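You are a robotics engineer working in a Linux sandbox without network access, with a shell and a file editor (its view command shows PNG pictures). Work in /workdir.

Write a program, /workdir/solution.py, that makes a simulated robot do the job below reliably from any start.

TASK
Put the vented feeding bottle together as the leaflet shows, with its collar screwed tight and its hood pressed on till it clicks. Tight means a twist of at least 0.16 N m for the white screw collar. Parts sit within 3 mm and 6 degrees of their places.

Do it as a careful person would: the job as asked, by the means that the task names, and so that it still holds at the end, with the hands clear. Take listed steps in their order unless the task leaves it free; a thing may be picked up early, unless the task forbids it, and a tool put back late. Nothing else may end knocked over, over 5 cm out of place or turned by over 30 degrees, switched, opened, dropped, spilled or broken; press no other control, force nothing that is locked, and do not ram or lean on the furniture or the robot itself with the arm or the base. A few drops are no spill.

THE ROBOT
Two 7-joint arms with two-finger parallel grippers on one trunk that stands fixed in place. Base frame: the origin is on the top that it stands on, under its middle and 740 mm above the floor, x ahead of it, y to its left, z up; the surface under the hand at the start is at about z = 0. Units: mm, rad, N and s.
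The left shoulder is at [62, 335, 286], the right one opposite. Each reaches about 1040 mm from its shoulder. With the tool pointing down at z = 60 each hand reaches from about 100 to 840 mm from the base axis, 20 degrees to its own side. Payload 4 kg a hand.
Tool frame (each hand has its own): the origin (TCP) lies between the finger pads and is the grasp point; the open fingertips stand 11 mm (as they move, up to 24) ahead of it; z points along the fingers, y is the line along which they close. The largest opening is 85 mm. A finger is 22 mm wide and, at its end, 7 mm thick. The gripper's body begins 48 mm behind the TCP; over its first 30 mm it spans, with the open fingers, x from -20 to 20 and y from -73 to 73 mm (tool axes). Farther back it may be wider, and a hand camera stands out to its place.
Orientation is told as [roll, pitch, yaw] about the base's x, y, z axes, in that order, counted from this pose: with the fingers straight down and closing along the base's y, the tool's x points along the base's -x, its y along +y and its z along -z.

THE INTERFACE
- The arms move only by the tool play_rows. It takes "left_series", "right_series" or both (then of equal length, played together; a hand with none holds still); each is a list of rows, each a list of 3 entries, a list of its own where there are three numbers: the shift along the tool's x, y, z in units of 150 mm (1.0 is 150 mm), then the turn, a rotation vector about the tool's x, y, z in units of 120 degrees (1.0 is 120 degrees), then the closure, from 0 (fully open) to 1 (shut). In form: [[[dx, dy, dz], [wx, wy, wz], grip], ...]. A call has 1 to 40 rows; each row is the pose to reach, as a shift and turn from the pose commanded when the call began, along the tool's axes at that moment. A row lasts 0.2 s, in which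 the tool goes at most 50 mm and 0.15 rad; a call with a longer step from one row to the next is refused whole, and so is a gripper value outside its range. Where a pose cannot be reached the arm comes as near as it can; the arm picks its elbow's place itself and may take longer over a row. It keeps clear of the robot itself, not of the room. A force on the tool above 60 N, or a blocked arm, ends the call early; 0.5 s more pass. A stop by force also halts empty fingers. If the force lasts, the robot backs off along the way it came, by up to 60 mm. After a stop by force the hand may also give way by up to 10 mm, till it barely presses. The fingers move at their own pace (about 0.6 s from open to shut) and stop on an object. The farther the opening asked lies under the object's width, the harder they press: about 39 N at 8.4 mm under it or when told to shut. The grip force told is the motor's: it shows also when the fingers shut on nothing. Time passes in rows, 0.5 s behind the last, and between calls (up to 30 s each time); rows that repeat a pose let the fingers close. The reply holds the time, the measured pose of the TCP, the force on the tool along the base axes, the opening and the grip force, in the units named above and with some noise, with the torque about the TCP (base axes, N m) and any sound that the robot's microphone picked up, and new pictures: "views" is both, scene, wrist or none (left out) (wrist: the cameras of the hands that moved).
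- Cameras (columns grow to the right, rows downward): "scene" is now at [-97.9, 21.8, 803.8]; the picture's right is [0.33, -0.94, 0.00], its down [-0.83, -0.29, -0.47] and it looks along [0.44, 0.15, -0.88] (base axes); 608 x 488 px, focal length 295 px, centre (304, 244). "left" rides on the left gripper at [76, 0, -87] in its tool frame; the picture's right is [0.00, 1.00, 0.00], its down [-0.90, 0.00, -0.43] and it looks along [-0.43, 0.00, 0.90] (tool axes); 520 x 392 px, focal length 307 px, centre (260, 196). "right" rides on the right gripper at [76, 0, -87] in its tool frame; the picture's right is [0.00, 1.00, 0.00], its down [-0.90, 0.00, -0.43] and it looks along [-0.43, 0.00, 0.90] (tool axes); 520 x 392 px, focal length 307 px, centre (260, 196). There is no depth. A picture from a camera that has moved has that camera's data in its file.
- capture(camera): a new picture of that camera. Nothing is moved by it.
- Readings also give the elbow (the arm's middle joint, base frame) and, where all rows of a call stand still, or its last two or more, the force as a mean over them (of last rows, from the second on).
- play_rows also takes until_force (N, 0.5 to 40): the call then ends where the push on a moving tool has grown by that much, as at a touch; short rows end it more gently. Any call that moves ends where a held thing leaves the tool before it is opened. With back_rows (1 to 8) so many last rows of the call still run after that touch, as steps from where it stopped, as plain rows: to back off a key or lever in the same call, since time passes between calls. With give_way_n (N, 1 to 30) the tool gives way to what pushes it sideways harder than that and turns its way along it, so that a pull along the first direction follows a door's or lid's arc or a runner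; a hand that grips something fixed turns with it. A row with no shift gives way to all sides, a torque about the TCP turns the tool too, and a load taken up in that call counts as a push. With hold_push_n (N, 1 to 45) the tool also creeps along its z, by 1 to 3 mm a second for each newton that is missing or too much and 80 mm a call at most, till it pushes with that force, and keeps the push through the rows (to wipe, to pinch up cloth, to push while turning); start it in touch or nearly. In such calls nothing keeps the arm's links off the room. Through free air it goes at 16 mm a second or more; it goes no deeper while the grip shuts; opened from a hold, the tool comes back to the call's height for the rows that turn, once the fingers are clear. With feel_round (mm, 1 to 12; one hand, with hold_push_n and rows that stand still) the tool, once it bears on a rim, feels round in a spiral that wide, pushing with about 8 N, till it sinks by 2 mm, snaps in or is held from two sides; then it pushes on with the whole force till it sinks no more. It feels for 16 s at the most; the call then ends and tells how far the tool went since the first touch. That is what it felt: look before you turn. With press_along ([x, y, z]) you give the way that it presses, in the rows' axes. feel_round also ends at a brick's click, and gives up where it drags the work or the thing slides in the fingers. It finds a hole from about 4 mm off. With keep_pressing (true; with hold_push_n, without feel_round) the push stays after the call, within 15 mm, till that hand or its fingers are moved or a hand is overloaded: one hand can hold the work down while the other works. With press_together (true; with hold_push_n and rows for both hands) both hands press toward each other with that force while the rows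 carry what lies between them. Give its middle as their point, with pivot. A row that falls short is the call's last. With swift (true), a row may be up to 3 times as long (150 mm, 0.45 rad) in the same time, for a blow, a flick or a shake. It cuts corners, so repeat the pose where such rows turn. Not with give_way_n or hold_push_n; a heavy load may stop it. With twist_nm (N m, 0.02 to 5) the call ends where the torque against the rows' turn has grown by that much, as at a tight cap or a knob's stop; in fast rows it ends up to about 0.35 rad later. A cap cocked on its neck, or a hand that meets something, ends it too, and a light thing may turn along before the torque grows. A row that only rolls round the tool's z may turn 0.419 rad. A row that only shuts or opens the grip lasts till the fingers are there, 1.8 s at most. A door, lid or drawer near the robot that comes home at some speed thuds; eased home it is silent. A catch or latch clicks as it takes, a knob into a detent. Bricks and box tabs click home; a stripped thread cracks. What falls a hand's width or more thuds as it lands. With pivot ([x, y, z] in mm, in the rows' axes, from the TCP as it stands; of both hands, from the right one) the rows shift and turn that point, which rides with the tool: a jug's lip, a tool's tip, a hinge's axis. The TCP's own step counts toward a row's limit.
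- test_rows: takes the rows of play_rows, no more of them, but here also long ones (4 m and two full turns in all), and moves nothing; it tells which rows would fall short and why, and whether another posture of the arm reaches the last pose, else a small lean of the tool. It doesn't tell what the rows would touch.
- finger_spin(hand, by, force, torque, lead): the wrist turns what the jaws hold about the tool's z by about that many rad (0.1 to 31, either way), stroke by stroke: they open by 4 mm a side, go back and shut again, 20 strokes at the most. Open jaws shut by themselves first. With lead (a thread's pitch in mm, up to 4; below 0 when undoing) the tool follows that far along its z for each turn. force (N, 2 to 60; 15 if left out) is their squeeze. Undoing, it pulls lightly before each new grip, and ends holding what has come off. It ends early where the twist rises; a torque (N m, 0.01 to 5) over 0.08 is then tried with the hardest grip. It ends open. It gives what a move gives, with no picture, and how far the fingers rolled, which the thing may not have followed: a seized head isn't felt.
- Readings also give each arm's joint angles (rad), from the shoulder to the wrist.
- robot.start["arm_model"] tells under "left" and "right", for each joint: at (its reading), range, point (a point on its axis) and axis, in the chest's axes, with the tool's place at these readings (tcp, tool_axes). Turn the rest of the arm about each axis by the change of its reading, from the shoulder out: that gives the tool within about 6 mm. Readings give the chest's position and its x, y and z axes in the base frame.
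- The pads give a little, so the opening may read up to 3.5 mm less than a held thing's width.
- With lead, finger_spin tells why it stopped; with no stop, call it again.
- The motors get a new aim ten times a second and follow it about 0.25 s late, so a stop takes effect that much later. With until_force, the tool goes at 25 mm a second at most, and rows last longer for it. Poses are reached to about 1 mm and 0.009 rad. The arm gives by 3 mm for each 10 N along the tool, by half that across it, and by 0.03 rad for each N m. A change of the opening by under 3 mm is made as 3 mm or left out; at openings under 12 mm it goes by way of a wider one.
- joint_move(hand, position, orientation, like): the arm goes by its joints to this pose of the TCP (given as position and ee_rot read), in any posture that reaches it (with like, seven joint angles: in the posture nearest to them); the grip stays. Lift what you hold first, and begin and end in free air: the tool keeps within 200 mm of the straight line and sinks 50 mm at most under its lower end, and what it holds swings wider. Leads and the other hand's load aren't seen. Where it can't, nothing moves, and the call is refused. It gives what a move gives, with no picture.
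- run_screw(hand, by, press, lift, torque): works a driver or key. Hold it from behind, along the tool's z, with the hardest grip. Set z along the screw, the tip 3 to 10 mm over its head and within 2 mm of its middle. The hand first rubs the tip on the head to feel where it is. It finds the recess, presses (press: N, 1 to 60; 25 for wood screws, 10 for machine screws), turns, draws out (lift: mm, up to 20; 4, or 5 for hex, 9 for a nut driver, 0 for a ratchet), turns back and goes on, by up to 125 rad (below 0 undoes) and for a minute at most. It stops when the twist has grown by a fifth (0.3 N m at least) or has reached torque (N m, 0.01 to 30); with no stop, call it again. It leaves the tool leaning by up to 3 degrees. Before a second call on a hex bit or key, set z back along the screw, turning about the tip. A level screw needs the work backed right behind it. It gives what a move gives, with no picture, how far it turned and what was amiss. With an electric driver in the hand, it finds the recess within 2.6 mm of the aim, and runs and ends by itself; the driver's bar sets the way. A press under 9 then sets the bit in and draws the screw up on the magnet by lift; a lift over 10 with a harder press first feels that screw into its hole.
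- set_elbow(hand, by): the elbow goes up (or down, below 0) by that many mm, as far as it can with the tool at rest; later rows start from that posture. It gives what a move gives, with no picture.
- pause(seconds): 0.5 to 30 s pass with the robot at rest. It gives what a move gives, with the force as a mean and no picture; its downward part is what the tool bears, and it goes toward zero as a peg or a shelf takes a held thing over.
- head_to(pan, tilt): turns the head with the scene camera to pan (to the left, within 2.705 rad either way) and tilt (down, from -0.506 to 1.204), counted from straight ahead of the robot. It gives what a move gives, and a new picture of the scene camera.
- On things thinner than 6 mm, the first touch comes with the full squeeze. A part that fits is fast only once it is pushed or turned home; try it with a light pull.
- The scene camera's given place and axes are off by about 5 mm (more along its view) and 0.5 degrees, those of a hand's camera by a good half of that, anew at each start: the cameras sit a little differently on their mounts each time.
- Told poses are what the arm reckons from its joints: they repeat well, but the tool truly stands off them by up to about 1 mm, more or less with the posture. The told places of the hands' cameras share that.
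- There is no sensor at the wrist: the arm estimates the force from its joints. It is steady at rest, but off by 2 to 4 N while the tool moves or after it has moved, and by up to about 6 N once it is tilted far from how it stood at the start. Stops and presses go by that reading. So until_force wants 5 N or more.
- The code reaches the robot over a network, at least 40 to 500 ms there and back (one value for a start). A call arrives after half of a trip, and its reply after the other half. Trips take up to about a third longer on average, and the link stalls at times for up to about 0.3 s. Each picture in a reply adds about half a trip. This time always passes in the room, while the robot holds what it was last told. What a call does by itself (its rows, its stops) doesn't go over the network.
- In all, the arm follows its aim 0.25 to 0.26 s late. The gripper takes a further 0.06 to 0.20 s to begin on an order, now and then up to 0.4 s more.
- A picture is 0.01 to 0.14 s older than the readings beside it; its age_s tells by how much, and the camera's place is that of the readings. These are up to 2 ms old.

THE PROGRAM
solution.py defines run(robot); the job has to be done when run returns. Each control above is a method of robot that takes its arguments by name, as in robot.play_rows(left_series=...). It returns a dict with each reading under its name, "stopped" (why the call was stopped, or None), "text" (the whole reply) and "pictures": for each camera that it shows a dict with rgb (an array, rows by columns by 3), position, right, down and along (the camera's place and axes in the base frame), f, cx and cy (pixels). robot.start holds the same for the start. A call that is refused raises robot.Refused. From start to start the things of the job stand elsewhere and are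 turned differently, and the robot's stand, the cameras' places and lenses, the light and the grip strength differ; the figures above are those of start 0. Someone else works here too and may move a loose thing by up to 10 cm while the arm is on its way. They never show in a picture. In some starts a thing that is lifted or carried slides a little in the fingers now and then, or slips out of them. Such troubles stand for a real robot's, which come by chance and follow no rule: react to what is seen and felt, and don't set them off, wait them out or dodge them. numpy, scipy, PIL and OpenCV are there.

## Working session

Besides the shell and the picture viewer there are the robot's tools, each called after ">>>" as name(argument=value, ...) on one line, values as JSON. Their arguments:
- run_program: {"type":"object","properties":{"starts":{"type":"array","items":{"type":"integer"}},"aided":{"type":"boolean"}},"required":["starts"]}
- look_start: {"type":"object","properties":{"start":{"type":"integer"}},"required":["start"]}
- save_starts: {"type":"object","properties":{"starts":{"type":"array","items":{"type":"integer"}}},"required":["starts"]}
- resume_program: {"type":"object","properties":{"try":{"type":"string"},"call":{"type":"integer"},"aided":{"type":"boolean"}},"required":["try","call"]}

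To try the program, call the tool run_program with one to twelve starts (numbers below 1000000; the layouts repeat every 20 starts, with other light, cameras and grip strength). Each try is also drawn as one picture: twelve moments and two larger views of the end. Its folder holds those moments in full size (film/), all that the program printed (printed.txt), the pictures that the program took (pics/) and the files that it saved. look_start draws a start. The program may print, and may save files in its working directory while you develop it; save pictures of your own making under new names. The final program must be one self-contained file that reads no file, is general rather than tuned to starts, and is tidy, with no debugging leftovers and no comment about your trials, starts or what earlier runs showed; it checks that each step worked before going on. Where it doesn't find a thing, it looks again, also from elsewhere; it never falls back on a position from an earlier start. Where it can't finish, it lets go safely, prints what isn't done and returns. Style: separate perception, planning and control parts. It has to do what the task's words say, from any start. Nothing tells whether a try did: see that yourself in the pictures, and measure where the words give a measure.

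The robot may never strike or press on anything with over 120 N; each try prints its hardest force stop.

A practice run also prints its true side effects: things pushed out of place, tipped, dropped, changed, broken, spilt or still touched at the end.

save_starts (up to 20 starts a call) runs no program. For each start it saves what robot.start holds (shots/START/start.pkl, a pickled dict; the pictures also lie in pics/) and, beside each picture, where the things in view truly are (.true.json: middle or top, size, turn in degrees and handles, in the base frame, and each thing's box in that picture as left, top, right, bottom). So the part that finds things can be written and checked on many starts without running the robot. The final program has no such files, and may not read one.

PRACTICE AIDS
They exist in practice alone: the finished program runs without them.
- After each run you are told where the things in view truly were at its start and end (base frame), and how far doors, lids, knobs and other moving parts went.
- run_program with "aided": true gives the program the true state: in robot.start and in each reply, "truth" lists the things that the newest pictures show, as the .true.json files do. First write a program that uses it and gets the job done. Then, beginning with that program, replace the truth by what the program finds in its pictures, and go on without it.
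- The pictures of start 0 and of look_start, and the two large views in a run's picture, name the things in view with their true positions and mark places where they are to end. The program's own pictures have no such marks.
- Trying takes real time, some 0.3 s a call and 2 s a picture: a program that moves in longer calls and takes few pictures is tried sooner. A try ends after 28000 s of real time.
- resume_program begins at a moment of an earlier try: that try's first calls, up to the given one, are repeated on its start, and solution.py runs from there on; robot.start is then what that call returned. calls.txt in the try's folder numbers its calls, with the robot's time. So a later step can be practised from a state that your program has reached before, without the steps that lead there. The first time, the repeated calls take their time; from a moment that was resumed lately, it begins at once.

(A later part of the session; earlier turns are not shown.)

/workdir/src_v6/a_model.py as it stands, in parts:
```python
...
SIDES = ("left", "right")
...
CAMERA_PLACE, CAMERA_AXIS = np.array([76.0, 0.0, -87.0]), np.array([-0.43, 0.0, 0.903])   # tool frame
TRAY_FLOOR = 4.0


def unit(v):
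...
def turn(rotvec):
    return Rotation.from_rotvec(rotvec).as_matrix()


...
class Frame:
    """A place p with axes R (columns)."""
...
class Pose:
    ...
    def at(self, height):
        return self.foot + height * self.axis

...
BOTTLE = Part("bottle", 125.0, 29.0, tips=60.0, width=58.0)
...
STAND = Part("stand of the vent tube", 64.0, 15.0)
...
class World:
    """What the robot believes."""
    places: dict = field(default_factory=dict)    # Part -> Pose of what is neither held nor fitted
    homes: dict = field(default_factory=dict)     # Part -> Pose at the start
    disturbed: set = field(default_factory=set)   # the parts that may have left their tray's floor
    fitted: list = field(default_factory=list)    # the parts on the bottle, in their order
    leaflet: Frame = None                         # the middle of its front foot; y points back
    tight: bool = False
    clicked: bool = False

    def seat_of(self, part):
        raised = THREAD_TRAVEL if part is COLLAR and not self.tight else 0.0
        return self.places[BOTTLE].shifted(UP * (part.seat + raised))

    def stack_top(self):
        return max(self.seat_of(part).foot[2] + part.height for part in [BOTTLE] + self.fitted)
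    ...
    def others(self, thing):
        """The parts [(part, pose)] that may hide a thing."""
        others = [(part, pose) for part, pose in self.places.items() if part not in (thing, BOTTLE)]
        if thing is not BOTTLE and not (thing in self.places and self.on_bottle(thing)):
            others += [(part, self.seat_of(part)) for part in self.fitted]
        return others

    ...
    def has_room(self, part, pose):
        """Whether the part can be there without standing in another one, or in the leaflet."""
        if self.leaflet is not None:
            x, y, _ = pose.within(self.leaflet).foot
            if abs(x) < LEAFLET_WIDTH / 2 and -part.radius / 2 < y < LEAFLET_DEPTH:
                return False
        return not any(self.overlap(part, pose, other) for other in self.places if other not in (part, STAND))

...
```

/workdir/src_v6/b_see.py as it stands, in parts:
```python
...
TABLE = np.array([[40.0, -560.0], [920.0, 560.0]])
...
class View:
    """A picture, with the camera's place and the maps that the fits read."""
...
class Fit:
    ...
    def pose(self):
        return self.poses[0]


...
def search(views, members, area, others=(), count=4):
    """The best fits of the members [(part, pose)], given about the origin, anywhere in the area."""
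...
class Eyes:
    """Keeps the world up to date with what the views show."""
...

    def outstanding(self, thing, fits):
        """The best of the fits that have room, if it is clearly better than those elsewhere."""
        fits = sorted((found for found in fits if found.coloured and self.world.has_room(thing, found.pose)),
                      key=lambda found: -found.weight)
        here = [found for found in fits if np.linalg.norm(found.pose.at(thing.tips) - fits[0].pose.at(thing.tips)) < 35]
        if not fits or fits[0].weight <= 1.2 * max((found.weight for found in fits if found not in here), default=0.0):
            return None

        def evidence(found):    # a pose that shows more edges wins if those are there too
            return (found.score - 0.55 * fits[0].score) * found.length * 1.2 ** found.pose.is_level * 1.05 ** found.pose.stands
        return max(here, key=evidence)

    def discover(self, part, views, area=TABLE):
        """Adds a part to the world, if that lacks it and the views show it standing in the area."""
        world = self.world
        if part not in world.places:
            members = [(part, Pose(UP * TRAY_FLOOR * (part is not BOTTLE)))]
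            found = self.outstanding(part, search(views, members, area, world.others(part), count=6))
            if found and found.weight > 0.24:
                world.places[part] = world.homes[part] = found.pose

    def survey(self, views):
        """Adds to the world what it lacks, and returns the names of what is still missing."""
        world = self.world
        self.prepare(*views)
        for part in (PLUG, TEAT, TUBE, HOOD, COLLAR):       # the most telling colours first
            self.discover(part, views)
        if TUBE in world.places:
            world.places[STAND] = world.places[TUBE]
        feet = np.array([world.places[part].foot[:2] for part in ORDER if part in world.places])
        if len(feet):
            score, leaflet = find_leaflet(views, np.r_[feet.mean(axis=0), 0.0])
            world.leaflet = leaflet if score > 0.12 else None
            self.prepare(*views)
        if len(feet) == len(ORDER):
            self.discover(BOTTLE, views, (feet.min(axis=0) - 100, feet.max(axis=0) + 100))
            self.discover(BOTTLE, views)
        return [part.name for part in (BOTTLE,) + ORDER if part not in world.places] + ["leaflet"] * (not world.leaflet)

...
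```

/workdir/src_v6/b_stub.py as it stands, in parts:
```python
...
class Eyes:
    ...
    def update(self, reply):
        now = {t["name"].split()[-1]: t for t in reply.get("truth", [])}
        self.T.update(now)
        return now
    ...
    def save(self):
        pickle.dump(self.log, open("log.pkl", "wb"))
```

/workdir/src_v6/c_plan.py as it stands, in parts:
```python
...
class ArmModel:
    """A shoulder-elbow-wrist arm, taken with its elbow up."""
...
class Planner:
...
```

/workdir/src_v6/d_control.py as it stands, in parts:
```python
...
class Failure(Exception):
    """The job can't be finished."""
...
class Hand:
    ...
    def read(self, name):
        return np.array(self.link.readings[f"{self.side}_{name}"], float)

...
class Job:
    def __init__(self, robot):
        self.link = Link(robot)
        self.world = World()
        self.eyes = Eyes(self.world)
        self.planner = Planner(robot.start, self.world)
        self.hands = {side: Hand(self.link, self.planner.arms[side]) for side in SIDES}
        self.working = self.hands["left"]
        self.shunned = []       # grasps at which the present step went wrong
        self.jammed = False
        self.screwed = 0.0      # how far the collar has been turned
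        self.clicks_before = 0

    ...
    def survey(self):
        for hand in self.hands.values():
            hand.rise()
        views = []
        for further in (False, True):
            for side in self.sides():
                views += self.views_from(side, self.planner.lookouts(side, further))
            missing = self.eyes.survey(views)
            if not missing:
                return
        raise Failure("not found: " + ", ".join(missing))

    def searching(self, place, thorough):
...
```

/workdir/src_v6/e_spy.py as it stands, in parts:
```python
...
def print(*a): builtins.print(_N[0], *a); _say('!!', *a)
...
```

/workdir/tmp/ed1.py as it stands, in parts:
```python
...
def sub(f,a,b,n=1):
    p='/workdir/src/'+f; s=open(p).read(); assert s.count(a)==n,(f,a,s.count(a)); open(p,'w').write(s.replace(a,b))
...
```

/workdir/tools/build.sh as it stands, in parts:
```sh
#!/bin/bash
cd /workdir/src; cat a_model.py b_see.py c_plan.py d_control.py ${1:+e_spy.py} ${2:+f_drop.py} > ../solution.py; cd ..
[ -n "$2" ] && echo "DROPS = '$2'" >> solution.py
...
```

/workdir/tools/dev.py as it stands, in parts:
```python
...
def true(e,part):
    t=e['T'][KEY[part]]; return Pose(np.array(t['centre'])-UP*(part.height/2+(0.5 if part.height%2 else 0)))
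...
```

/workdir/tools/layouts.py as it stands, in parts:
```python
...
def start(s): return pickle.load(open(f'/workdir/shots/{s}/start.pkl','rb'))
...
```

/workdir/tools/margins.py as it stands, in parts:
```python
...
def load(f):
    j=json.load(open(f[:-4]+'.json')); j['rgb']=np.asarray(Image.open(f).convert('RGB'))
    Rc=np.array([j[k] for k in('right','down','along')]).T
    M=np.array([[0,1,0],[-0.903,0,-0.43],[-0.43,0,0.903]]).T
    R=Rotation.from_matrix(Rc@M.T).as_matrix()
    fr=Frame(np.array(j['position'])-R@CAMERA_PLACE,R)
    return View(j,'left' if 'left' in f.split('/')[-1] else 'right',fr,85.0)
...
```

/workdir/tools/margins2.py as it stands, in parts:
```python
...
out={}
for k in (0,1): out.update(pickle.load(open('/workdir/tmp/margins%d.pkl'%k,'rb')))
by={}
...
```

```bash
cd /workdir && cat > tmp/ed_cols.py <<'EOF'
import sys; sys.path.insert(0,'/workdir/tmp')
from ed1 import *
sub('a_model.py','''TRAY_FLOOR = 4.0
''','''TRAY_FLOOR = 4.0
COLUMN_RADIUS = 45.0        # of the round foot of an arm
''')
sub('a_model.py','''    leaflet: Frame = None                         # the middle of its front foot; y points back
''','''    columns: list = field(default_factory=list)   # where the robot's arms stand on the table (x, y)
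    leaflet: Frame = None                         # the middle of its front foot; y points back
''')
sub('a_model.py','''        """Whether the part can be there without standing in another one, or in the leaflet."""
''','''        """Whether the part can be there without standing in another one, in the robot or in the leaflet."""
        middle = pose.at(part.height / 2)[:2]
        if any(np.hypot(*(middle - column)) < COLUMN_RADIUS + part.radius / 2 for column in self.columns):
            return False
''')
sub('b_see.py','''    def outstanding(self, thing, fits):
        """The best of the fits that have room, if it is clearly better than those elsewhere."""''','''    def outstanding(self, thing, fits, lead=1.2):
        """The best of the fits that have room, if it is better by that factor than those elsewhere."""''')
sub('b_see.py','fits[0].weight <= 1.2 * max(','fits[0].weight <= lead * max(')
sub('b_see.py','''    def discover(self, part, views, area=TABLE):''','''    def discover(self, part, views, strict, area=TABLE):''')
sub('b_see.py','''            found = self.outstanding(part, search(views, members, area, world.others(part), count=6))
            if found and found.weight > 0.24:
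''','''            lead, least = (1.2, 0.24) if strict else (1.0, 0.18)
            found = self.outstanding(part, search(views, members, area, world.others(part), count=6), lead)
            if found and found.weight > least:
''')
sub('b_see.py','''    def survey(self, views):
        """Adds to the world what it lacks, and returns the names of what is still missing."""''','''    def survey(self, views, strict=True):
        """Adds to the world what it lacks, and returns the names of what is still missing.
        If not strict, it takes the likeliest place of each part, for the closer looks to check."""''')
sub('b_see.py','''            self.discover(part, views)
''','''            self.discover(part, views, strict)
''')
sub('b_see.py','''            self.discover(BOTTLE, views, (feet.min(axis=0) - 100, feet.max(axis=0) + 100))
            self.discover(BOTTLE, views)
''','''            self.discover(BOTTLE, views, strict, (feet.min(axis=0) - 100, feet.max(axis=0) + 100))
            self.discover(BOTTLE, views, strict)
''')
sub('d_control.py','''        self.planner = Planner(robot.start, self.world)
''','''        self.planner = Planner(robot.start, self.world)
        self.world.columns = [arm.shoulder[:2] for arm in self.planner.arms.values()]
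''')
sub('d_control.py','''            missing = self.eyes.survey(views)
            if not missing:
                return
        raise Failure("not found: " + ", ".join(missing))
''','''            if not self.eyes.survey(views):
                return
        missing = self.eyes.survey(views, strict=False)
        if missing:
            raise Failure("not found: " + ", ".join(missing))
''')
EOF
python3 tmp/ed_cols.py && diff -r src_v6 src; cat tools/build.sh; grep -n "survey\|outstanding\|discover" src/e_spy.py
python3 - <<'EOF'
import pickle,numpy as np
exec(open('/workdir/src/a_model.py').read()+open('/workdir/src/b_see.py').read()+open('/workdir/src/c_plan.py').read())
for s in range(0,20,2):
    d=pickle.load(open(f'/workdir/shots/{s}/start.pkl','rb'))
    print(s,[np.round(ArmModel(d,k).shoulder) for k in SIDES])
EOF
```

```text
diff -r src_v6/a_model.py src/a_model.py
24a25
> COLUMN_RADIUS = 45.0        # of the round foot of an arm
170a172
>     columns: list = field(default_factory=list)   # where the robot's arms stand on the table (x, y)
208c210,213
<         """Whether the part can be there without standing in another one, or in the leaflet."""
---
>         """Whether the part can be there without standing in another one, in the robot or in the leaflet."""
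>         middle = pose.at(part.height / 2)[:2]
>         if any(np.hypot(*(middle - column)) < COLUMN_RADIUS + part.radius / 2 for column in self.columns):
>             return False
diff -r src_v6/b_see.py src/b_see.py
493,494c493,494
<     def outstanding(self, thing, fits):
<         """The best of the fits that have room, if it is clearly better than those elsewhere."""
---
>     def outstanding(self, thing, fits, lead=1.2):
>         """The best of the fits that have room, if it is better by that factor than those elsewhere."""
498c498
<         if not fits or fits[0].weight <= 1.2 * max((found.weight for found in fits if found not in here), default=0.0):
---
>         if not fits or fits[0].weight <= lead * max((found.weight for found in fits if found not in here), default=0.0):
505c505
<     def discover(self, part, views, area=TABLE):
---
>     def discover(self, part, views, strict, area=TABLE):
510,511c510,512
<             found = self.outstanding(part, search(views, members, area, world.others(part), count=6))
<             if found and found.weight > 0.24:
---
>             lead, least = (1.2, 0.24) if strict else (1.0, 0.18)
>             found = self.outstanding(part, search(views, members, area, world.others(part), count=6), lead)
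>             if found and found.weight > least:
514,515c515,517
<     def survey(self, views):
<         """Adds to the world what it lacks, and returns the names of what is still missing."""
---
>     def survey(self, views, strict=True):
>         """Adds to the world what it lacks, and returns the names of what is still missing.
>         If not strict, it takes the likeliest place of each part, for the closer looks to check."""
519c521
<             self.discover(part, views)
---
>             self.discover(part, views, strict)
528,529c530,531
<             self.discover(BOTTLE, views, (feet.min(axis=0) - 100, feet.max(axis=0) + 100))
<             self.discover(BOTTLE, views)
---
>             self.discover(BOTTLE, views, strict, (feet.min(axis=0) - 100, feet.max(axis=0) + 100))
>             self.discover(BOTTLE, views, strict)
diff -r src_v6/d_control.py src/d_control.py
179a180
>         self.world.columns = [arm.shoulder[:2] for arm in self.planner.arms.values()]
214,215c215
<             missing = self.eyes.survey(views)
<             if not missing:
---
>             if not self.eyes.survey(views):
217c217,219
<         raise Failure("not found: " + ", ".join(missing))
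---
>         missing = self.eyes.survey(views, strict=False)
>         if missing:
>             raise Failure("not found: " + ", ".join(missing))
#!/bin/bash
cd /workdir/src; cat a_model.py b_see.py c_plan.py d_control.py ${1:+e_spy.py} ${2:+f_drop.py} > ../solution.py; cd ..
[ -n "$2" ] && echo "DROPS = '$2'" >> solution.py
python3 -m pyflakes solution.py 2>/dev/null | grep -v "imported but\|redefinition"; python3 -c "import solution"; rm -f trace.txt; wc -l solution.py
37:_wrap(Eyes, 'survey', lambda e, r, v: _say('survey', r, *[p.name[-4:] + _err(p, q)[3:].split('tilt')[0] for p, q in e.world.places.items() if p is not STAND]))
43:_wrap(Eyes, 'outstanding', _outs)
0 [array([ 60., 330., 286.]), array([  60., -330.,  286.])]
2 [array([ 60., 330., 286.]), array([  60., -330.,  286.])]
4 [array([ 60., 330., 286.]), array([  60., -330.,  286.])]
6 [array([ 60., 330., 286.]), array([  60., -330.,  286.])]
8 [array([ 60., 330., 286.]), array([  60., -330.,  286.])]
10 [array([ 60., 330., 286.]), array([  60., -330.,  286.])]
12 [array([ 60., 330., 286.]), array([  60., -330.,  286.])]
14 [array([ 60., 330., 286.]), array([  60., -330.,  286.])]
16 [array([ 60., 330., 286.]), array([  60., -330.,  286.])]
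18 [array([ 60., 330., 286.]), array([  60., -330.,  286.])]
```

```bash
cd /workdir && export OMP_NUM_THREADS=1 OPENBLAS_NUM_THREADS=1 && sed -i "s/_wrap(Eyes, 'survey', lambda e, r, v:/_wrap(Eyes, 'survey', lambda e, r, v, **k:/" src/e_spy.py && sed -n 38,43p src/e_spy.py | cut -c1-200; cat > tools/stress_survey.py <<'EOF'
import sys,glob,json,time,pickle,os,numpy as np
from PIL import Image
exec(open('/workdir/src/a_model.py').read()+open('/workdir/src/b_see.py').read())
old={}
for k in (0,1): old.update(pickle.load(open('/workdir/tmp/margins%d.pkl'%k,'rb')))
def load(f,jit):
    j=json.load(open(f[:-4]+'.json')); j['rgb']=np.asarray(Image.open(f).convert('RGB'))
    side='left' if 'left' in f.split('/')[-1] else 'right'
    Rc=np.array([j[k] for k in('right','down','along')]).T
    M=np.array([[0,1,0],[-0.903,0,-0.43],[-0.43,0,0.903]]).T
    R=Rotation.from_matrix(Rc@M.T).as_matrix()
    fr=Frame(np.array(j['position'])-R@CAMERA_PLACE,R)
    j['position']=np.array(j['position'])+Rc@jit[side][:3]; j['right'],j['down'],j['along']=(Rc@turn(jit[side][3:])).T
    return View(j,side,fr,85.0)
k=int(sys.argv[1]); amp=float(sys.argv[2])
for s in sorted(old)[k::2]:
    rng=np.random.default_rng(s)
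    jit={d:amp*rng.normal(size=6)*[2,2,3,.004,.004,.004] for d in SIDES}
    V=[load(f,jit) for f in old[s][2]]
    w=World(columns=[np.array([60.,330]),np.array([60.,-330])]); e=Eyes(w)
    m=e.survey(V); m2=e.survey(V,strict=False) if m else None
    ref={n:f for n,f,_ in old[s][1]}
    err=max(np.hypot(*(p.foot-ref[q.name])[:2]) for q,p in w.places.items() if q is not STAND)
    print(s,m,m2,'maxerr %.0f'%err,flush=True)
EOF
(python3 tools/stress_survey.py 0 1 > tmp/mg0.txt &  python3 tools/stress_survey.py 1 1 > tmp/mg1.txt; wait); paste tmp/mg0.txt tmp/mg1.txt
```

```text
def _outs(e, r, thing, fits):
    _last[:] = [r] if r else []
    fits = sorted([f for f in fits if f.coloured and e.world.has_room(thing, f.pose)], key=lambda f: -f.weight)
    if not r or len(fits) > 1 and r.weight < 1.3 * fits[1].weight and (thing is not BOTTLE or np.linalg.norm(fits[1].pose.foot - r.pose.foot) > 20):
        _say('  rivals', thing.name, *['%s/%.0f %.2f %.0f' % (f.pose.at(thing.tips)[:2].round(), np.degrees(f.pose.tilt), f.weight, f.length) for f in fits[:5]])
_wrap(Eyes, 'outstanding', _outs)
0 [] None maxerr 11	1 [] None maxerr 5
2 [] None maxerr 5	3 [] None maxerr 8
4 ['bottle', 'hood'] [] maxerr 537	5 [] None maxerr 4
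6 [] None maxerr 4	7 [] None maxerr 6
8 [] None maxerr 8	9 [] None maxerr 4
10 [] None maxerr 4	11 [] None maxerr 8
12 [] None maxerr 5	13 [] None maxerr 8
14 [] None maxerr 7	15 [] None maxerr 2
17 [] None maxerr 8	18 [] None maxerr 6
19 [] None maxerr 13	20 [] None maxerr 4
21 [] None maxerr 6	22 [] None maxerr 6
23 [] None maxerr 7	24 [] None maxerr 4
25 [] None maxerr 6	26 [] None maxerr 11
27 [] None maxerr 5	28 [] None maxerr 7
29 [] None maxerr 2	30 [] None maxerr 3
31 [] None maxerr 6	32 [] None maxerr 3
33 [] None maxerr 5	36 [] None maxerr 3
37 [] None maxerr 13	38 [] None maxerr 2
40 [] None maxerr 12	41 [] None maxerr 6
42 [] None maxerr 6	43 [] None maxerr 5
44 [] None maxerr 5	45 [] None maxerr 8
46 [] None maxerr 5	47 [] None maxerr 8
48 [] None maxerr 4	49 [] None maxerr 6
50 [] None maxerr 6	51 [] None maxerr 5
52 [] None maxerr 3	53 [] None maxerr 4
54 [] None maxerr 7	55 [] None maxerr 12
56 [] None maxerr 4	57 [] None maxerr 9
58 [] None maxerr 8	59 [] None maxerr 6
60 [] None maxerr 6	61 [] None maxerr 7
62 [] None maxerr 6	63 [] None maxerr 11
64 [] None maxerr 3	65 [] None maxerr 5
66 [] None maxerr 2	67 [] None maxerr 7
68 [] None maxerr 7	69 [] None maxerr 6
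70 [] None maxerr 6	71 [] None maxerr 4
72 [] None maxerr 7	85 [] None maxerr 4
```

```bash
cd /workdir && python3 - <<'EOF'
import pickle,numpy as np,json
from PIL import Image
old={}
for k in (0,1): old.update(pickle.load(open('/workdir/tmp/margins%d.pkl'%k,'rb')))
ims=[Image.open(old[s][2][i]).convert('RGB') for s in (4,45) for i in (0,2,5)]
M=Image.new('RGB',(520*3,392*2))
for i,im in enumerate(ims): M.paste(im,((i%3)*520,(i//3)*392))
M.save('tmp/a.png')
for s in sorted(old)[:20]:
    ref={n:f[:2] for n,f,_ in old[s][1]}
    F=np.array([ref[n] for n in ('vent plug','teat','vent tube')])
    lo,hi=F.min(0),F.max(0)
    print(s,{n:np.round(np.maximum(np.maximum(lo-ref[n],ref[n]-hi),0).max()) for n in ('hood','screw collar','bottle')})
for n,f,fits in old[4][1]:
    if n=='hood':
        for x in fits: print(x)
print([ (t['name'],t['centre'],t['size']) for t in json.load(open('shots/4/pics/000_scene.true.json'))['things']])
EOF
```

```text
0 {'hood': np.float64(114.0), 'screw collar': np.float64(75.0), 'bottle': np.float64(15.0)}
1 {'hood': np.float64(100.0), 'screw collar': np.float64(72.0), 'bottle': np.float64(0.0)}
2 {'hood': np.float64(132.0), 'screw collar': np.float64(58.0), 'bottle': np.float64(0.0)}
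3 {'hood': np.float64(132.0), 'screw collar': np.float64(74.0), 'bottle': np.float64(0.0)}
4 {'hood': np.float64(134.0), 'screw collar': np.float64(72.0), 'bottle': np.float64(25.0)}
5 {'hood': np.float64(123.0), 'screw collar': np.float64(48.0), 'bottle': np.float64(58.0)}
6 {'hood': np.float64(135.0), 'screw collar': np.float64(69.0), 'bottle': np.float64(0.0)}
7 {'hood': np.float64(129.0), 'screw collar': np.float64(64.0), 'bottle': np.float64(8.0)}
8 {'hood': np.float64(131.0), 'screw collar': np.float64(73.0), 'bottle': np.float64(6.0)}
9 {'hood': np.float64(133.0), 'screw collar': np.float64(69.0), 'bottle': np.float64(0.0)}
10 {'hood': np.float64(135.0), 'screw collar': np.float64(65.0), 'bottle': np.float64(0.0)}
11 {'hood': np.float64(134.0), 'screw collar': np.float64(61.0), 'bottle': np.float64(33.0)}
12 {'hood': np.float64(137.0), 'screw collar': np.float64(69.0), 'bottle': np.float64(0.0)}
13 {'hood': np.float64(132.0), 'screw collar': np.float64(75.0), 'bottle': np.float64(41.0)}
14 {'hood': np.float64(136.0), 'screw collar': np.float64(69.0), 'bottle': np.float64(17.0)}
15 {'hood': np.float64(135.0), 'screw collar': np.float64(66.0), 'bottle': np.float64(1.0)}
17 {'hood': np.float64(129.0), 'screw collar': np.float64(68.0), 'bottle': np.float64(0.0)}
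18 {'hood': np.float64(137.0), 'screw collar': np.float64(67.0), 'bottle': np.float64(40.0)}
19 {'hood': np.float64(141.0), 'screw collar': np.float64(75.0), 'bottle': np.float64(0.0)}
20 {'hood': np.float64(114.0), 'screw collar': np.float64(75.0), 'bottle': np.float64(16.0)}
(array([ 237.2412792 , -116.50838416,    4.        ]), 0.6374764673960149, np.float64(5.111111111111111), np.float64(0.5331621363675761), np.True_, True)
(array([280.08269436, -55.52541243,   4.        ]), 0.5623615580234368, np.float64(5.463917525773196), np.float64(0.47536144458121454), np.False_, True)
(array([219.60295034, 418.81545379,   4.        ]), 0.8058236461559629, np.float64(0.9444112510341024), np.float64(0.3913929820012481), np.True_, True)
(array([260.88678662,  21.06333942,   4.        ]), 0.2629378270120304, np.float64(5.882978723404255), np.float64(0.22473665894536754), np.False_, False)
(array([310.62580212, 254.44070354,   4.        ]), 0.19633924075651757, np.float64(4.852631578947369), np.float64(0.1627920683250982), np.False_, True)
(array([273.98641401, 335.25945475,   4.        ]), 0.18384511788624824, np.float64(3.644519429845517), np.float64(0.1442618799079838), np.False_, False)
[('wide-neck feeding bottle', [225.0, 123.0, 63.0], [58.0, 58.0, 125.0]), ('blue vent tube', [246.0, 331.0, 65.0], [46.0, 46.0, 121.0]), ('green vent plug', [258.0, 260.0, 13.0], [46.0, 46.0, 18.0]), ('yellow latex teat', [258.0, 17.0, 25.0], [46.0, 46.0, 41.0]), ('white screw collar', [282.0, -55.0, 21.0], [58.0, 58.0, 34.0]), ('blue teat hood', [240.0, -118.0, 25.0], [55.0, 55.0, 41.0]), ('feeding bottle leaflet', [534.0, 17.0, 133.0], [420.0, 193.0, 265.0]), ('teat parts tray', [264.0, -53.0, 7.0], [220.0, 140.0, 14.0]), ('vent parts tray', [250.0, 295.0, 32.0], [170.0, 140.0, 64.0])]
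```

View /workdir/tmp/a.png

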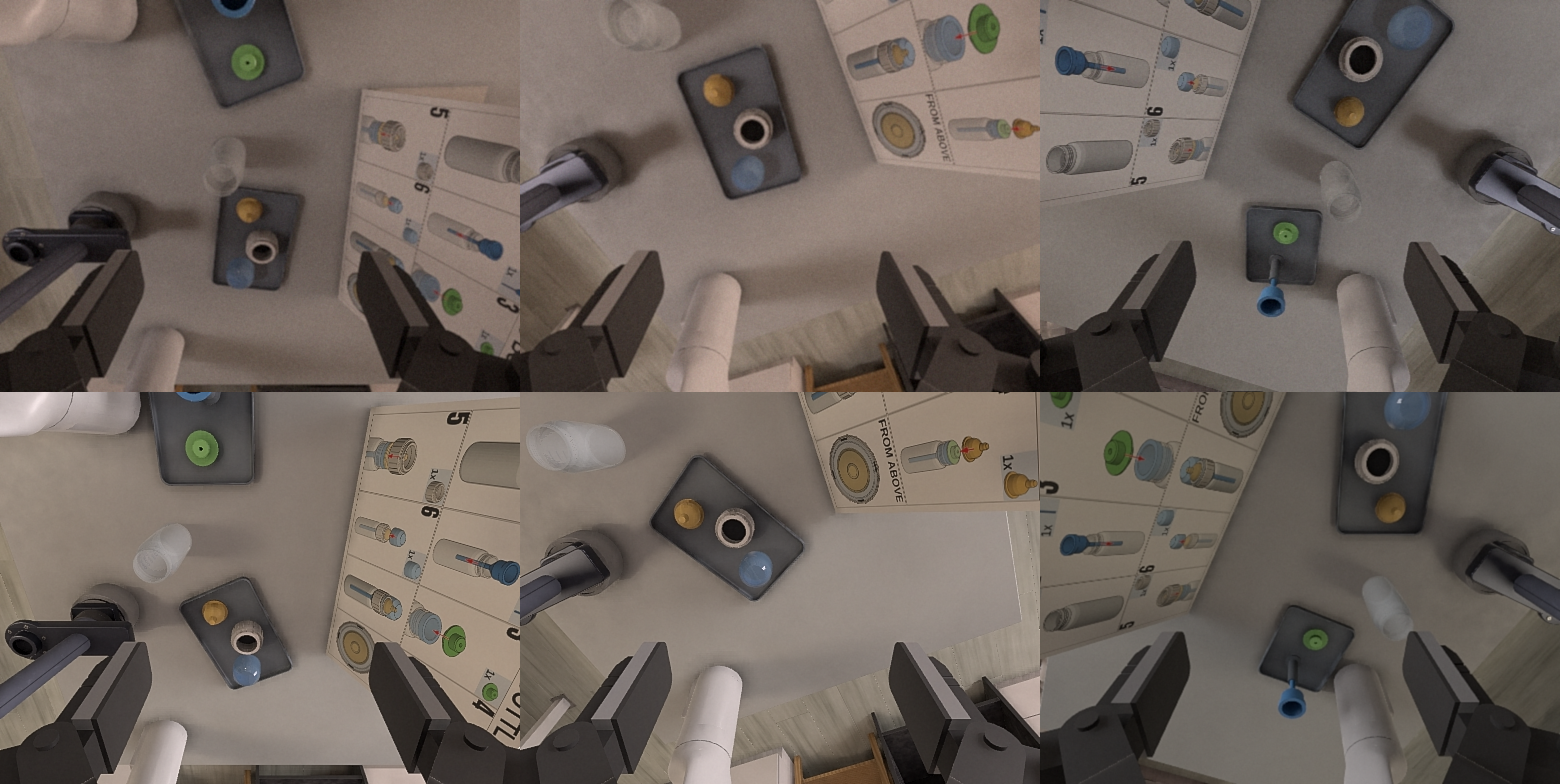

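```bash
cd /workdir && sed -i 's/^def _outs(e, r, thing, fits):/def _outs(e, r, thing, fits, *a):/' src/e_spy.py && tools/build.sh && cp solution.py tmp/solution_final_candidate2.py && grep -n "truth\|_say\|open(\|pickle\|DROPS" solution.py
```

```text
1921 solution.py
```

>>> run_program(starts=[63,73,74,75,76,77,78,79,80,81,82,83])

```text
start 63: the program ran to its end; ended at 475 s after 216 calls; force stops 0; side effects: none; picture: runs/064_start63/film.png
truly, at the start (base frame, mm): wide-neck feeding bottle middle [223.0, 4.0, 63.0], turned -103.0 degrees; blue vent tube middle [240.0, 183.0, 65.0], turned -93.0 degrees; green vent plug middle [221.0, 114.0, 13.0], turned -93.0 degrees; yellow latex teat middle [208.0, -106.0, 25.0], turned -104.0 degrees; white screw collar middle [225.0, -180.0, 21.0], turned -104.0 degrees; blue teat hood middle [177.0, -239.0, 25.0], turned -104.0 degrees; feeding bottle leaflet middle [505.0, -1.0, 133.0], turned -87.0 degrees; teat parts tray middle [207.0, -176.0, 7.0], turned -104.0 degrees; vent parts tray middle [228.0, 149.0, 32.0], turned -93.0 degrees
truly, at the end (base frame, mm): wide-neck feeding bottle middle [222.0, 5.0, 63.0], turned -102.0 degrees; blue vent tube middle [222.0, 6.0, 73.0], turned -92.0 degrees; yellow latex teat middle [222.0, 6.0, 156.0], turned -156.0 degrees; white screw collar middle [222.0, 5.0, 131.0], turned -125.0 degrees; blue teat hood middle [222.0, 5.0, 163.0], turned -103.0 degrees; vent parts tray middle [228.0, 149.0, 32.0], turned -93.0 degrees; feeding bottle leaflet middle [505.0, -1.0, 133.0], turned -87.0 degrees; teat parts tray middle [207.0, -176.0, 7.0], turned -104.0 degrees
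The bottle is put together: the collar is tight and the hood has clicked.

start 73: the program ran to its end; ended at 489 s after 218 calls; force stops 0; side effects: none; picture: runs/064_start73/film.png
truly, at the start (base frame, mm): wide-neck feeding bottle middle [197.0, 7.0, 63.0], turned -102.0 degrees; blue vent tube middle [293.0, 186.0, 65.0], turned -98.0 degrees; green vent plug middle [268.0, 119.0, 13.0], turned -98.0 degrees; yellow latex teat middle [239.0, -99.0, 25.0], turned -104.0 degrees; white screw collar middle [254.0, -173.0, 21.0], turned -104.0 degrees; blue teat hood middle [206.0, -231.0, 25.0], turned -104.0 degrees; feeding bottle leaflet middle [542.0, -35.0, 133.0], turned -84.0 degrees; vent parts tray middle [278.0, 153.0, 32.0], turned -98.0 degrees; teat parts tray middle [237.0, -169.0, 7.0], turned -104.0 degrees
truly, at the end (base frame, mm): wide-neck feeding bottle middle [197.0, 7.0, 63.0], turned -101.0 degrees; blue vent tube middle [197.0, 7.0, 73.0], turned -99.0 degrees; yellow latex teat middle [196.0, 7.0, 156.0], turned -110.0 degrees; white screw collar middle [197.0, 7.0, 131.0], turned -104.0 degrees; blue teat hood middle [197.0, 7.0, 163.0], turned -95.0 degrees; vent parts tray middle [278.0, 153.0, 32.0], turned -98.0 degrees; teat parts tray middle [236.0, -169.0, 7.0], turned -104.0 degrees; feeding bottle leaflet middle [542.0, -35.0, 133.0], turned -84.0 degrees
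The bottle is put together: the collar is tight and the hood has clicked.

start 74: the program ran to its end; ended at 531 s after 217 calls; force stops 0; side effects: none; picture: runs/064_start74/film.png
truly, at the start (base frame, mm): wide-neck feeding bottle middle [213.0, 71.0, 63.0], turned -96.0 degrees; blue vent tube middle [314.0, 244.0, 65.0], turned -88.0 degrees; green vent plug middle [302.0, 173.0, 13.0], turned -88.0 degrees; yellow latex teat middle [230.0, -49.0, 25.0], turned -92.0 degrees; white screw collar middle [261.0, -118.0, 21.0], turned -92.0 degrees; blue teat hood middle [226.0, -185.0, 25.0], turned -92.0 degrees; feeding bottle leaflet middle [532.0, -35.0, 133.0], turned -79.0 degrees; vent parts tray middle [305.0, 209.0, 32.0], turned -88.0 degrees; teat parts tray middle [243.0, -117.0, 7.0], turned -92.0 degrees
truly, at the end (base frame, mm): wide-neck feeding bottle middle [210.0, 70.0, 63.0], turned -94.0 degrees; yellow latex teat middle [210.0, 70.0, 156.0], turned -85.0 degrees; white screw collar middle [210.0, 70.0, 131.0], turned -87.0 degrees; blue teat hood middle [210.0, 70.0, 163.0], turned -95.0 degrees; vent parts tray middle [305.0, 209.0, 32.0], turned -88.0 degrees; teat parts tray middle [243.0, -117.0, 7.0], turned -92.0 degrees; feeding bottle leaflet middle [532.0, -35.0, 133.0], turned -79.0 degrees
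The bottle is put together: the collar is tight and the hood has clicked.

start 75: the program ran to its end; ended at 439 s after 204 calls; force stops 0; side effects: none; picture: runs/064_start75/film.png
truly, at the start (base frame, mm): wide-neck feeding bottle middle [540.0, -80.0, 63.0], turned 0.0 degrees; blue vent tube middle [355.0, -114.0, 65.0], turned 21.0 degrees; green vent plug middle [426.0, -104.0, 13.0], turned 21.0 degrees; yellow latex teat middle [631.0, -81.0, 25.0], turned 3.0 degrees; white screw collar middle [697.0, -45.0, 21.0], turned 3.0 degrees; blue teat hood middle [767.0, -74.0, 25.0], turned 3.0 degrees; feeding bottle leaflet middle [438.0, 178.0, 133.0], turned -12.0 degrees; vent parts tray middle [391.0, -111.0, 32.0], turned 21.0 degrees; teat parts tray middle [698.0, -63.0, 7.0], turned 3.0 degrees
truly, at the end (base frame, mm): wide-neck feeding bottle middle [540.0, -79.0, 63.0], turned 0.0 degrees; yellow latex teat middle [540.0, -79.0, 156.0], turned -91.0 degrees; white screw collar middle [540.0, -79.0, 131.0], turned 3.0 degrees; blue teat hood middle [540.0, -79.0, 163.0], turned 3.0 degrees; vent parts tray middle [391.0, -111.0, 32.0], turned 21.0 degrees; feeding bottle leaflet middle [438.0, 178.0, 133.0], turned -12.0 degrees; teat parts tray middle [698.0, -63.0, 7.0], turned 3.0 degrees
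Another attempt is needed: the robot refused joint_move (it found no way there; nothing moved).
The bottle is put together: the collar is tight and the hood has clicked.

start 76: the program ran to its end; ended at 518 s after 230 calls; force stops 0; side effects: none; picture: runs/064_start76/film.png
truly, at the start (base frame, mm): wide-neck feeding bottle middle [221.0, 40.0, 63.0], turned -84.0 degrees; blue vent tube middle [197.0, 237.0, 65.0], turned -81.0 degrees; green vent plug middle [193.0, 166.0, 13.0], turned -81.0 degrees; yellow latex teat middle [240.0, -91.0, 25.0], turned -100.0 degrees; white screw collar middle [261.0, -164.0, 21.0], turned -100.0 degrees; blue teat hood middle [216.0, -225.0, 25.0], turned -100.0 degrees; feeding bottle leaflet middle [567.0, -113.0, 133.0], turned -93.0 degrees; teat parts tray middle [243.0, -161.0, 7.0], turned -100.0 degrees
truly, at the end (base frame, mm): wide-neck feeding bottle middle [222.0, 43.0, 63.0], turned -90.0 degrees; yellow latex teat middle [223.0, 44.0, 156.0], turned -109.0 degrees; white screw collar middle [222.0, 43.0, 131.0], turned -107.0 degrees; blue teat hood middle [222.0, 43.0, 163.0], turned -101.0 degrees; vent parts tray middle [192.0, 201.0, 32.0], turned -81.0 degrees; teat parts tray middle [243.0, -161.0, 7.0], turned -100.0 degrees
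Another attempt is needed: the vent plug is not where it was.
The bottle is put together: the collar is tight and the hood has clicked.

start 77: the program ran to its end; ended at 451 s after 204 calls; force stops 0; side effects: none; picture: runs/064_start77/film.png
truly, at the start (base frame, mm): wide-neck feeding bottle middle [540.0, -92.0, 63.0], turned 13.0 degrees; blue vent tube middle [349.0, -83.0, 65.0], turned -18.0 degrees; green vent plug middle [411.0, -119.0, 13.0], turned -18.0 degrees; yellow latex teat middle [656.0, -106.0, 25.0], turned 0.0 degrees; white screw collar middle [724.0, -73.0, 21.0], turned 0.0 degrees; blue teat hood middle [792.0, -105.0, 25.0], turned 0.0 degrees; feeding bottle leaflet middle [574.0, 195.0, 133.0], turned -18.0 degrees; vent parts tray middle [379.0, -104.0, 32.0], turned -18.0 degrees; teat parts tray middle [724.0, -91.0, 7.0], turned 0.0 degrees
truly, at the end (base frame, mm): wide-neck feeding bottle middle [541.0, -92.0, 63.0], turned 13.0 degrees; yellow latex teat middle [541.0, -92.0, 156.0], turned -7.0 degrees; white screw collar middle [541.0, -92.0, 130.0], turned -83.0 degrees; blue teat hood middle [541.0, -92.0, 162.0], turned 0.0 degrees; vent parts tray middle [379.0, -104.0, 32.0], turned -18.0 degrees; feeding bottle leaflet middle [574.0, 195.0, 133.0], turned -18.0 degrees; teat parts tray middle [724.0, -90.0, 7.0], turned 0.0 degrees
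The bottle is put together: the collar is tight and the hood has clicked.

start 78: the program ran to its end; ended at 517 s after 215 calls; force stops 0; side effects: none; picture: runs/064_start78/film.png
truly, at the start (base frame, mm): wide-neck feeding bottle middle [450.0, -82.0, 63.0], turned 10.0 degrees; blue vent tube middle [239.0, -121.0, 65.0], turned 8.0 degrees; green vent plug middle [310.0, -127.0, 13.0], turned 8.0 degrees; yellow latex teat middle [546.0, -136.0, 25.0], turned 2.0 degrees; white screw collar middle [613.0, -101.0, 21.0], turned 2.0 degrees; blue teat hood middle [682.0, -131.0, 25.0], turned 2.0 degrees; feeding bottle leaflet middle [376.0, 230.0, 133.0], turned 15.0 degrees; vent parts tray middle [275.0, -126.0, 32.0], turned 8.0 degrees; teat parts tray middle [614.0, -119.0, 7.0], turned 2.0 degrees
truly, at the end (base frame, mm): wide-neck feeding bottle middle [450.0, -81.0, 63.0], turned 10.0 degrees; yellow latex teat middle [451.0, -81.0, 156.0], turned 5.0 degrees; white screw collar middle [450.0, -81.0, 131.0], turned -21.0 degrees; blue teat hood middle [450.0, -81.0, 163.0], turned 5.0 degrees; teat parts tray middle [614.0, -118.0, 7.0], turned 2.0 degrees; vent parts tray middle [275.0, -126.0, 32.0], turned 8.0 degrees; feeding bottle leaflet middle [376.0, 230.0, 133.0], turned 15.0 degrees
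The bottle is put together: the collar is tight and the hood has clicked.

start 79: the program ran to its end; ended at 479 s after 217 calls; force stops 0; side effects: none; picture: runs/064_start79/film.png
truly, at the start (base frame, mm): wide-neck feeding bottle middle [282.0, 145.0, 63.0], turned -81.0 degrees; blue vent tube middle [295.0, 333.0, 65.0], turned -89.0 degrees; green vent plug middle [280.0, 263.0, 13.0], turned -89.0 degrees; yellow latex teat middle [272.0, -2.0, 25.0], turned -96.0 degrees; white screw collar middle [298.0, -73.0, 21.0], turned -96.0 degrees; blue teat hood middle [258.0, -137.0, 25.0], turned -96.0 degrees; teat parts tray middle [280.0, -71.0, 7.0], turned -96.0 degrees; feeding bottle leaflet middle [557.0, 174.0, 133.0], turned -90.0 degrees; vent parts tray middle [285.0, 298.0, 32.0], turned -89.0 degrees
truly, at the end (base frame, mm): wide-neck feeding bottle middle [284.0, 144.0, 63.0], turned -82.0 degrees; yellow latex teat middle [284.0, 145.0, 156.0], turned -95.0 degrees; white screw collar middle [284.0, 144.0, 131.0], turned -96.0 degrees; blue teat hood middle [284.0, 144.0, 163.0], turned -96.0 degrees; vent parts tray middle [285.0, 298.0, 32.0], turned -89.0 degrees; feeding bottle leaflet middle [557.0, 174.0, 133.0], turned -90.0 degrees; teat parts tray middle [280.0, -71.0, 7.0], turned -96.0 degrees
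The bottle is put together: the collar is tight and the hood has clicked.

start 80: the program ran to its end; ended at 513 s after 209 calls; force stops 0; side effects: none; picture: runs/064_start80/film.png
truly, at the start (base frame, mm): wide-neck feeding bottle middle [239.0, 134.0, 63.0], turned -76.0 degrees; blue vent tube middle [266.0, 330.0, 65.0], turned -88.0 degrees; green vent plug middle [254.0, 260.0, 13.0], turned -88.0 degrees; yellow latex teat middle [282.0, -1.0, 25.0], turned -122.0 degrees; white screw collar middle [274.0, -76.0, 21.0], turned -122.0 degrees; blue teat hood middle [210.0, -116.0, 25.0], turned -122.0 degrees; feeding bottle leaflet middle [561.0, 109.0, 133.0], turned -73.0 degrees; teat parts tray middle [259.0, -66.0, 7.0], turned -122.0 degrees; vent parts tray middle [257.0, 295.0, 32.0], turned -88.0 degrees
truly, at the end (base frame, mm): wide-neck feeding bottle middle [238.0, 134.0, 63.0], turned -76.0 degrees; yellow latex teat middle [238.0, 135.0, 156.0], turned -119.0 degrees; white screw collar middle [238.0, 134.0, 131.0], turned -122.0 degrees; blue teat hood middle [238.0, 134.0, 163.0], turned -122.0 degrees; vent parts tray middle [257.0, 295.0, 32.0], turned -88.0 degrees; teat parts tray middle [259.0, -67.0, 7.0], turned -122.0 degrees; feeding bottle leaflet middle [561.0, 109.0, 133.0], turned -73.0 degrees
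The bottle is put together: the collar is tight and the hood has clicked.

start 81: the program ran to its end; ended at 550 s after 228 calls; force stops 0; side effects: none; picture: runs/064_start81/film.png
truly, at the start (base frame, mm): wide-neck feeding bottle middle [360.0, -84.0, 63.0], turned 148.0 degrees; blue vent tube middle [525.0, -191.0, 65.0], turned 135.0 degrees; green vent plug middle [485.0, -131.0, 13.0], turned 135.0 degrees; yellow latex teat middle [303.0, 11.0, 25.0], turned 138.0 degrees; white screw collar middle [231.0, 32.0, 21.0], turned 138.0 degrees; blue teat hood middle [203.0, 102.0, 25.0], turned 138.0 degrees; feeding bottle leaflet middle [205.0, -190.0, 133.0], turned 135.0 degrees; vent parts tray middle [507.0, -159.0, 32.0], turned 135.0 degrees; teat parts tray middle [243.0, 45.0, 7.0], turned 138.0 degrees
truly, at the end (base frame, mm): wide-neck feeding bottle middle [360.0, -83.0, 63.0], turned 149.0 degrees; blue vent tube middle [361.0, -83.0, 73.0], turned 139.0 degrees; yellow latex teat middle [361.0, -83.0, 156.0], turned 135.0 degrees; white screw collar middle [360.0, -83.0, 131.0], turned 139.0 degrees; blue teat hood middle [360.0, -83.0, 163.0], turned 138.0 degrees; feeding bottle leaflet middle [205.0, -190.0, 133.0], turned 135.0 degrees; vent parts tray middle [507.0, -159.0, 32.0], turned 135.0 degrees; teat parts tray middle [243.0, 45.0, 7.0], turned 138.0 degrees
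Another attempt is needed: the vent plug is not where it was.
The bottle is put together: the collar is tight and the hood has clicked.

start 82: the program ran to its end; ended at 509 s after 229 calls; force stops 0; side effects: none; picture: runs/064_start82/film.png
truly, at the start (base frame, mm): wide-neck feeding bottle middle [216.0, -18.0, 63.0], turned -55.0 degrees; blue vent tube middle [222.0, 169.0, 65.0], turned -81.0 degrees; green vent plug middle [218.0, 98.0, 13.0], turned -81.0 degrees; yellow latex teat middle [194.0, -155.0, 25.0], turned -77.0 degrees; white screw collar middle [241.0, -214.0, 21.0], turned -77.0 degrees; blue teat hood middle [225.0, -288.0, 25.0], turned -77.0 degrees; feeding bottle leaflet middle [480.0, 20.0, 133.0], turned -104.0 degrees; vent parts tray middle [217.0, 133.0, 32.0], turned -81.0 degrees; teat parts tray middle [224.0, -218.0, 7.0], turned -77.0 degrees
truly, at the end (base frame, mm): wide-neck feeding bottle middle [217.0, -17.0, 63.0], turned -55.0 degrees; yellow latex teat middle [217.0, -16.0, 156.0], turned -76.0 degrees; white screw collar middle [217.0, -17.0, 131.0], turned -75.0 degrees; blue teat hood middle [217.0, -17.0, 163.0], turned -77.0 degrees; feeding bottle leaflet middle [480.0, 20.0, 133.0], turned -104.0 degrees; vent parts tray middle [217.0, 133.0, 32.0], turned -81.0 degrees; teat parts tray middle [224.0, -218.0, 7.0], turned -77.0 degrees
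Another attempt is needed: the vent plug is not where it was.
The bottle is put together: the collar is tight and the hood has clicked.

start 83: the program ran to its end; ended at 492 s after 215 calls; force stops 0; side effects: none; picture: runs/064_start83/film.png
truly, at the start (base frame, mm): wide-neck feeding bottle middle [223.0, 4.0, 63.0], turned -103.0 degrees; blue vent tube middle [240.0, 183.0, 65.0], turned -93.0 degrees; green vent plug middle [221.0, 114.0, 13.0], turned -93.0 degrees; yellow latex teat middle [208.0, -106.0, 25.0], turned -104.0 degrees; white screw collar middle [225.0, -180.0, 21.0], turned -104.0 degrees; blue teat hood middle [177.0, -239.0, 25.0], turned -104.0 degrees; feeding bottle leaflet middle [505.0, -2.0, 133.0], turned -87.0 degrees; vent parts tray middle [228.0, 149.0, 32.0], turned -93.0 degrees; teat parts tray middle [207.0, -176.0, 7.0], turned -104.0 degrees
truly, at the end (base frame, mm): wide-neck feeding bottle middle [222.0, 5.0, 63.0], turned -102.0 degrees; blue vent tube middle [222.0, 4.0, 73.0], turned -93.0 degrees; yellow latex teat middle [222.0, 4.0, 156.0], turned -98.0 degrees; white screw collar middle [222.0, 5.0, 131.0], turned -102.0 degrees; blue teat hood middle [222.0, 5.0, 163.0], turned -93.0 degrees; vent parts tray middle [228.0, 149.0, 32.0], turned -93.0 degrees; feeding bottle leaflet middle [505.0, -2.0, 133.0], turned -87.0 degrees; teat parts tray middle [207.0, -176.0, 7.0], turned -104.0 degrees
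The bottle is put together: the collar is tight and the hood has clicked.
```

```bash
cd /workdir && cmp solution.py runs/064_start83/solution.py && cmp solution.py tmp/solution_final_candidate2.py && echo "same file as tested"; python3 -m pyflakes solution.py; grep -n "^import\|^from\|TIGHT_TWIST =" solution.py; grep -n -i "truth\|open(\|pickle\|start [0-9]\|trial\|debug" solution.py; for d in runs/064_start*; do echo "$d: spins $(grep -c finger_spin $d/calls.txt) | $(tr '\n' ' ' < $d/printed.txt)"; done; grep -n -A1 -B1 finger_spin runs/064_start77/calls.txt runs/064_start78/calls.txt
```

```text
same file as tested
6:import itertools
7:from dataclasses import dataclass, field, replace
9:import cv2
10:import numpy as np
11:from scipy.optimize import least_squares, minimize
12:from scipy.spatial.transform import Rotation
1332:TIGHT_TWIST = 0.5           # N m, well over the 0.16 asked for
runs/064_start63: spins 1 | The bottle is put together: the collar is tight and the hood has clicked. 
runs/064_start73: spins 1 | The bottle is put together: the collar is tight and the hood has clicked. 
runs/064_start74: spins 1 | The bottle is put together: the collar is tight and the hood has clicked. 
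runs/064_start75: spins 1 | Another attempt is needed: the robot refused joint_move (it found no way there; nothing moved). The bottle is put together: the collar is tight and the hood has clicked. 
runs/064_start76: spins 1 | Another attempt is needed: the vent plug is not where it was. The bottle is put together: the collar is tight and the hood has clicked. 
runs/064_start77: spins 1 | The bottle is put together: the collar is tight and the hood has clicked. 
runs/064_start78: spins 1 | The bottle is put together: the collar is tight and the hood has clicked. 
runs/064_start79: spins 1 | The bottle is put together: the collar is tight and the hood has clicked. 
runs/064_start80: spins 1 | The bottle is put together: the collar is tight and the hood has clicked. 
runs/064_start81: spins 1 | Another attempt is needed: the vent plug is not where it was. The bottle is put together: the collar is tight and the hood has clicked. 
runs/064_start82: spins 1 | Another attempt is needed: the vent plug is not where it was. The bottle is put together: the collar is tight and the hood has clicked. 
runs/064_start83: spins 1 | The bottle is put together: the collar is tight and the hood has clicked. 
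runs/064_start77/calls.txt-156-156 302.4 s capture
runs/064_start77/calls.txt:157:157 371.8 s finger_spin
runs/064_start77/calls.txt-158-158 373.9 s play_rows
--
runs/064_start78/calls.txt-165-165 357.9 s capture
runs/064_start78/calls.txt:166:166 424.4 s finger_spin
runs/064_start78/calls.txt-167-167 426.6 s play_rows
python3.13: No module named pyflakes
```

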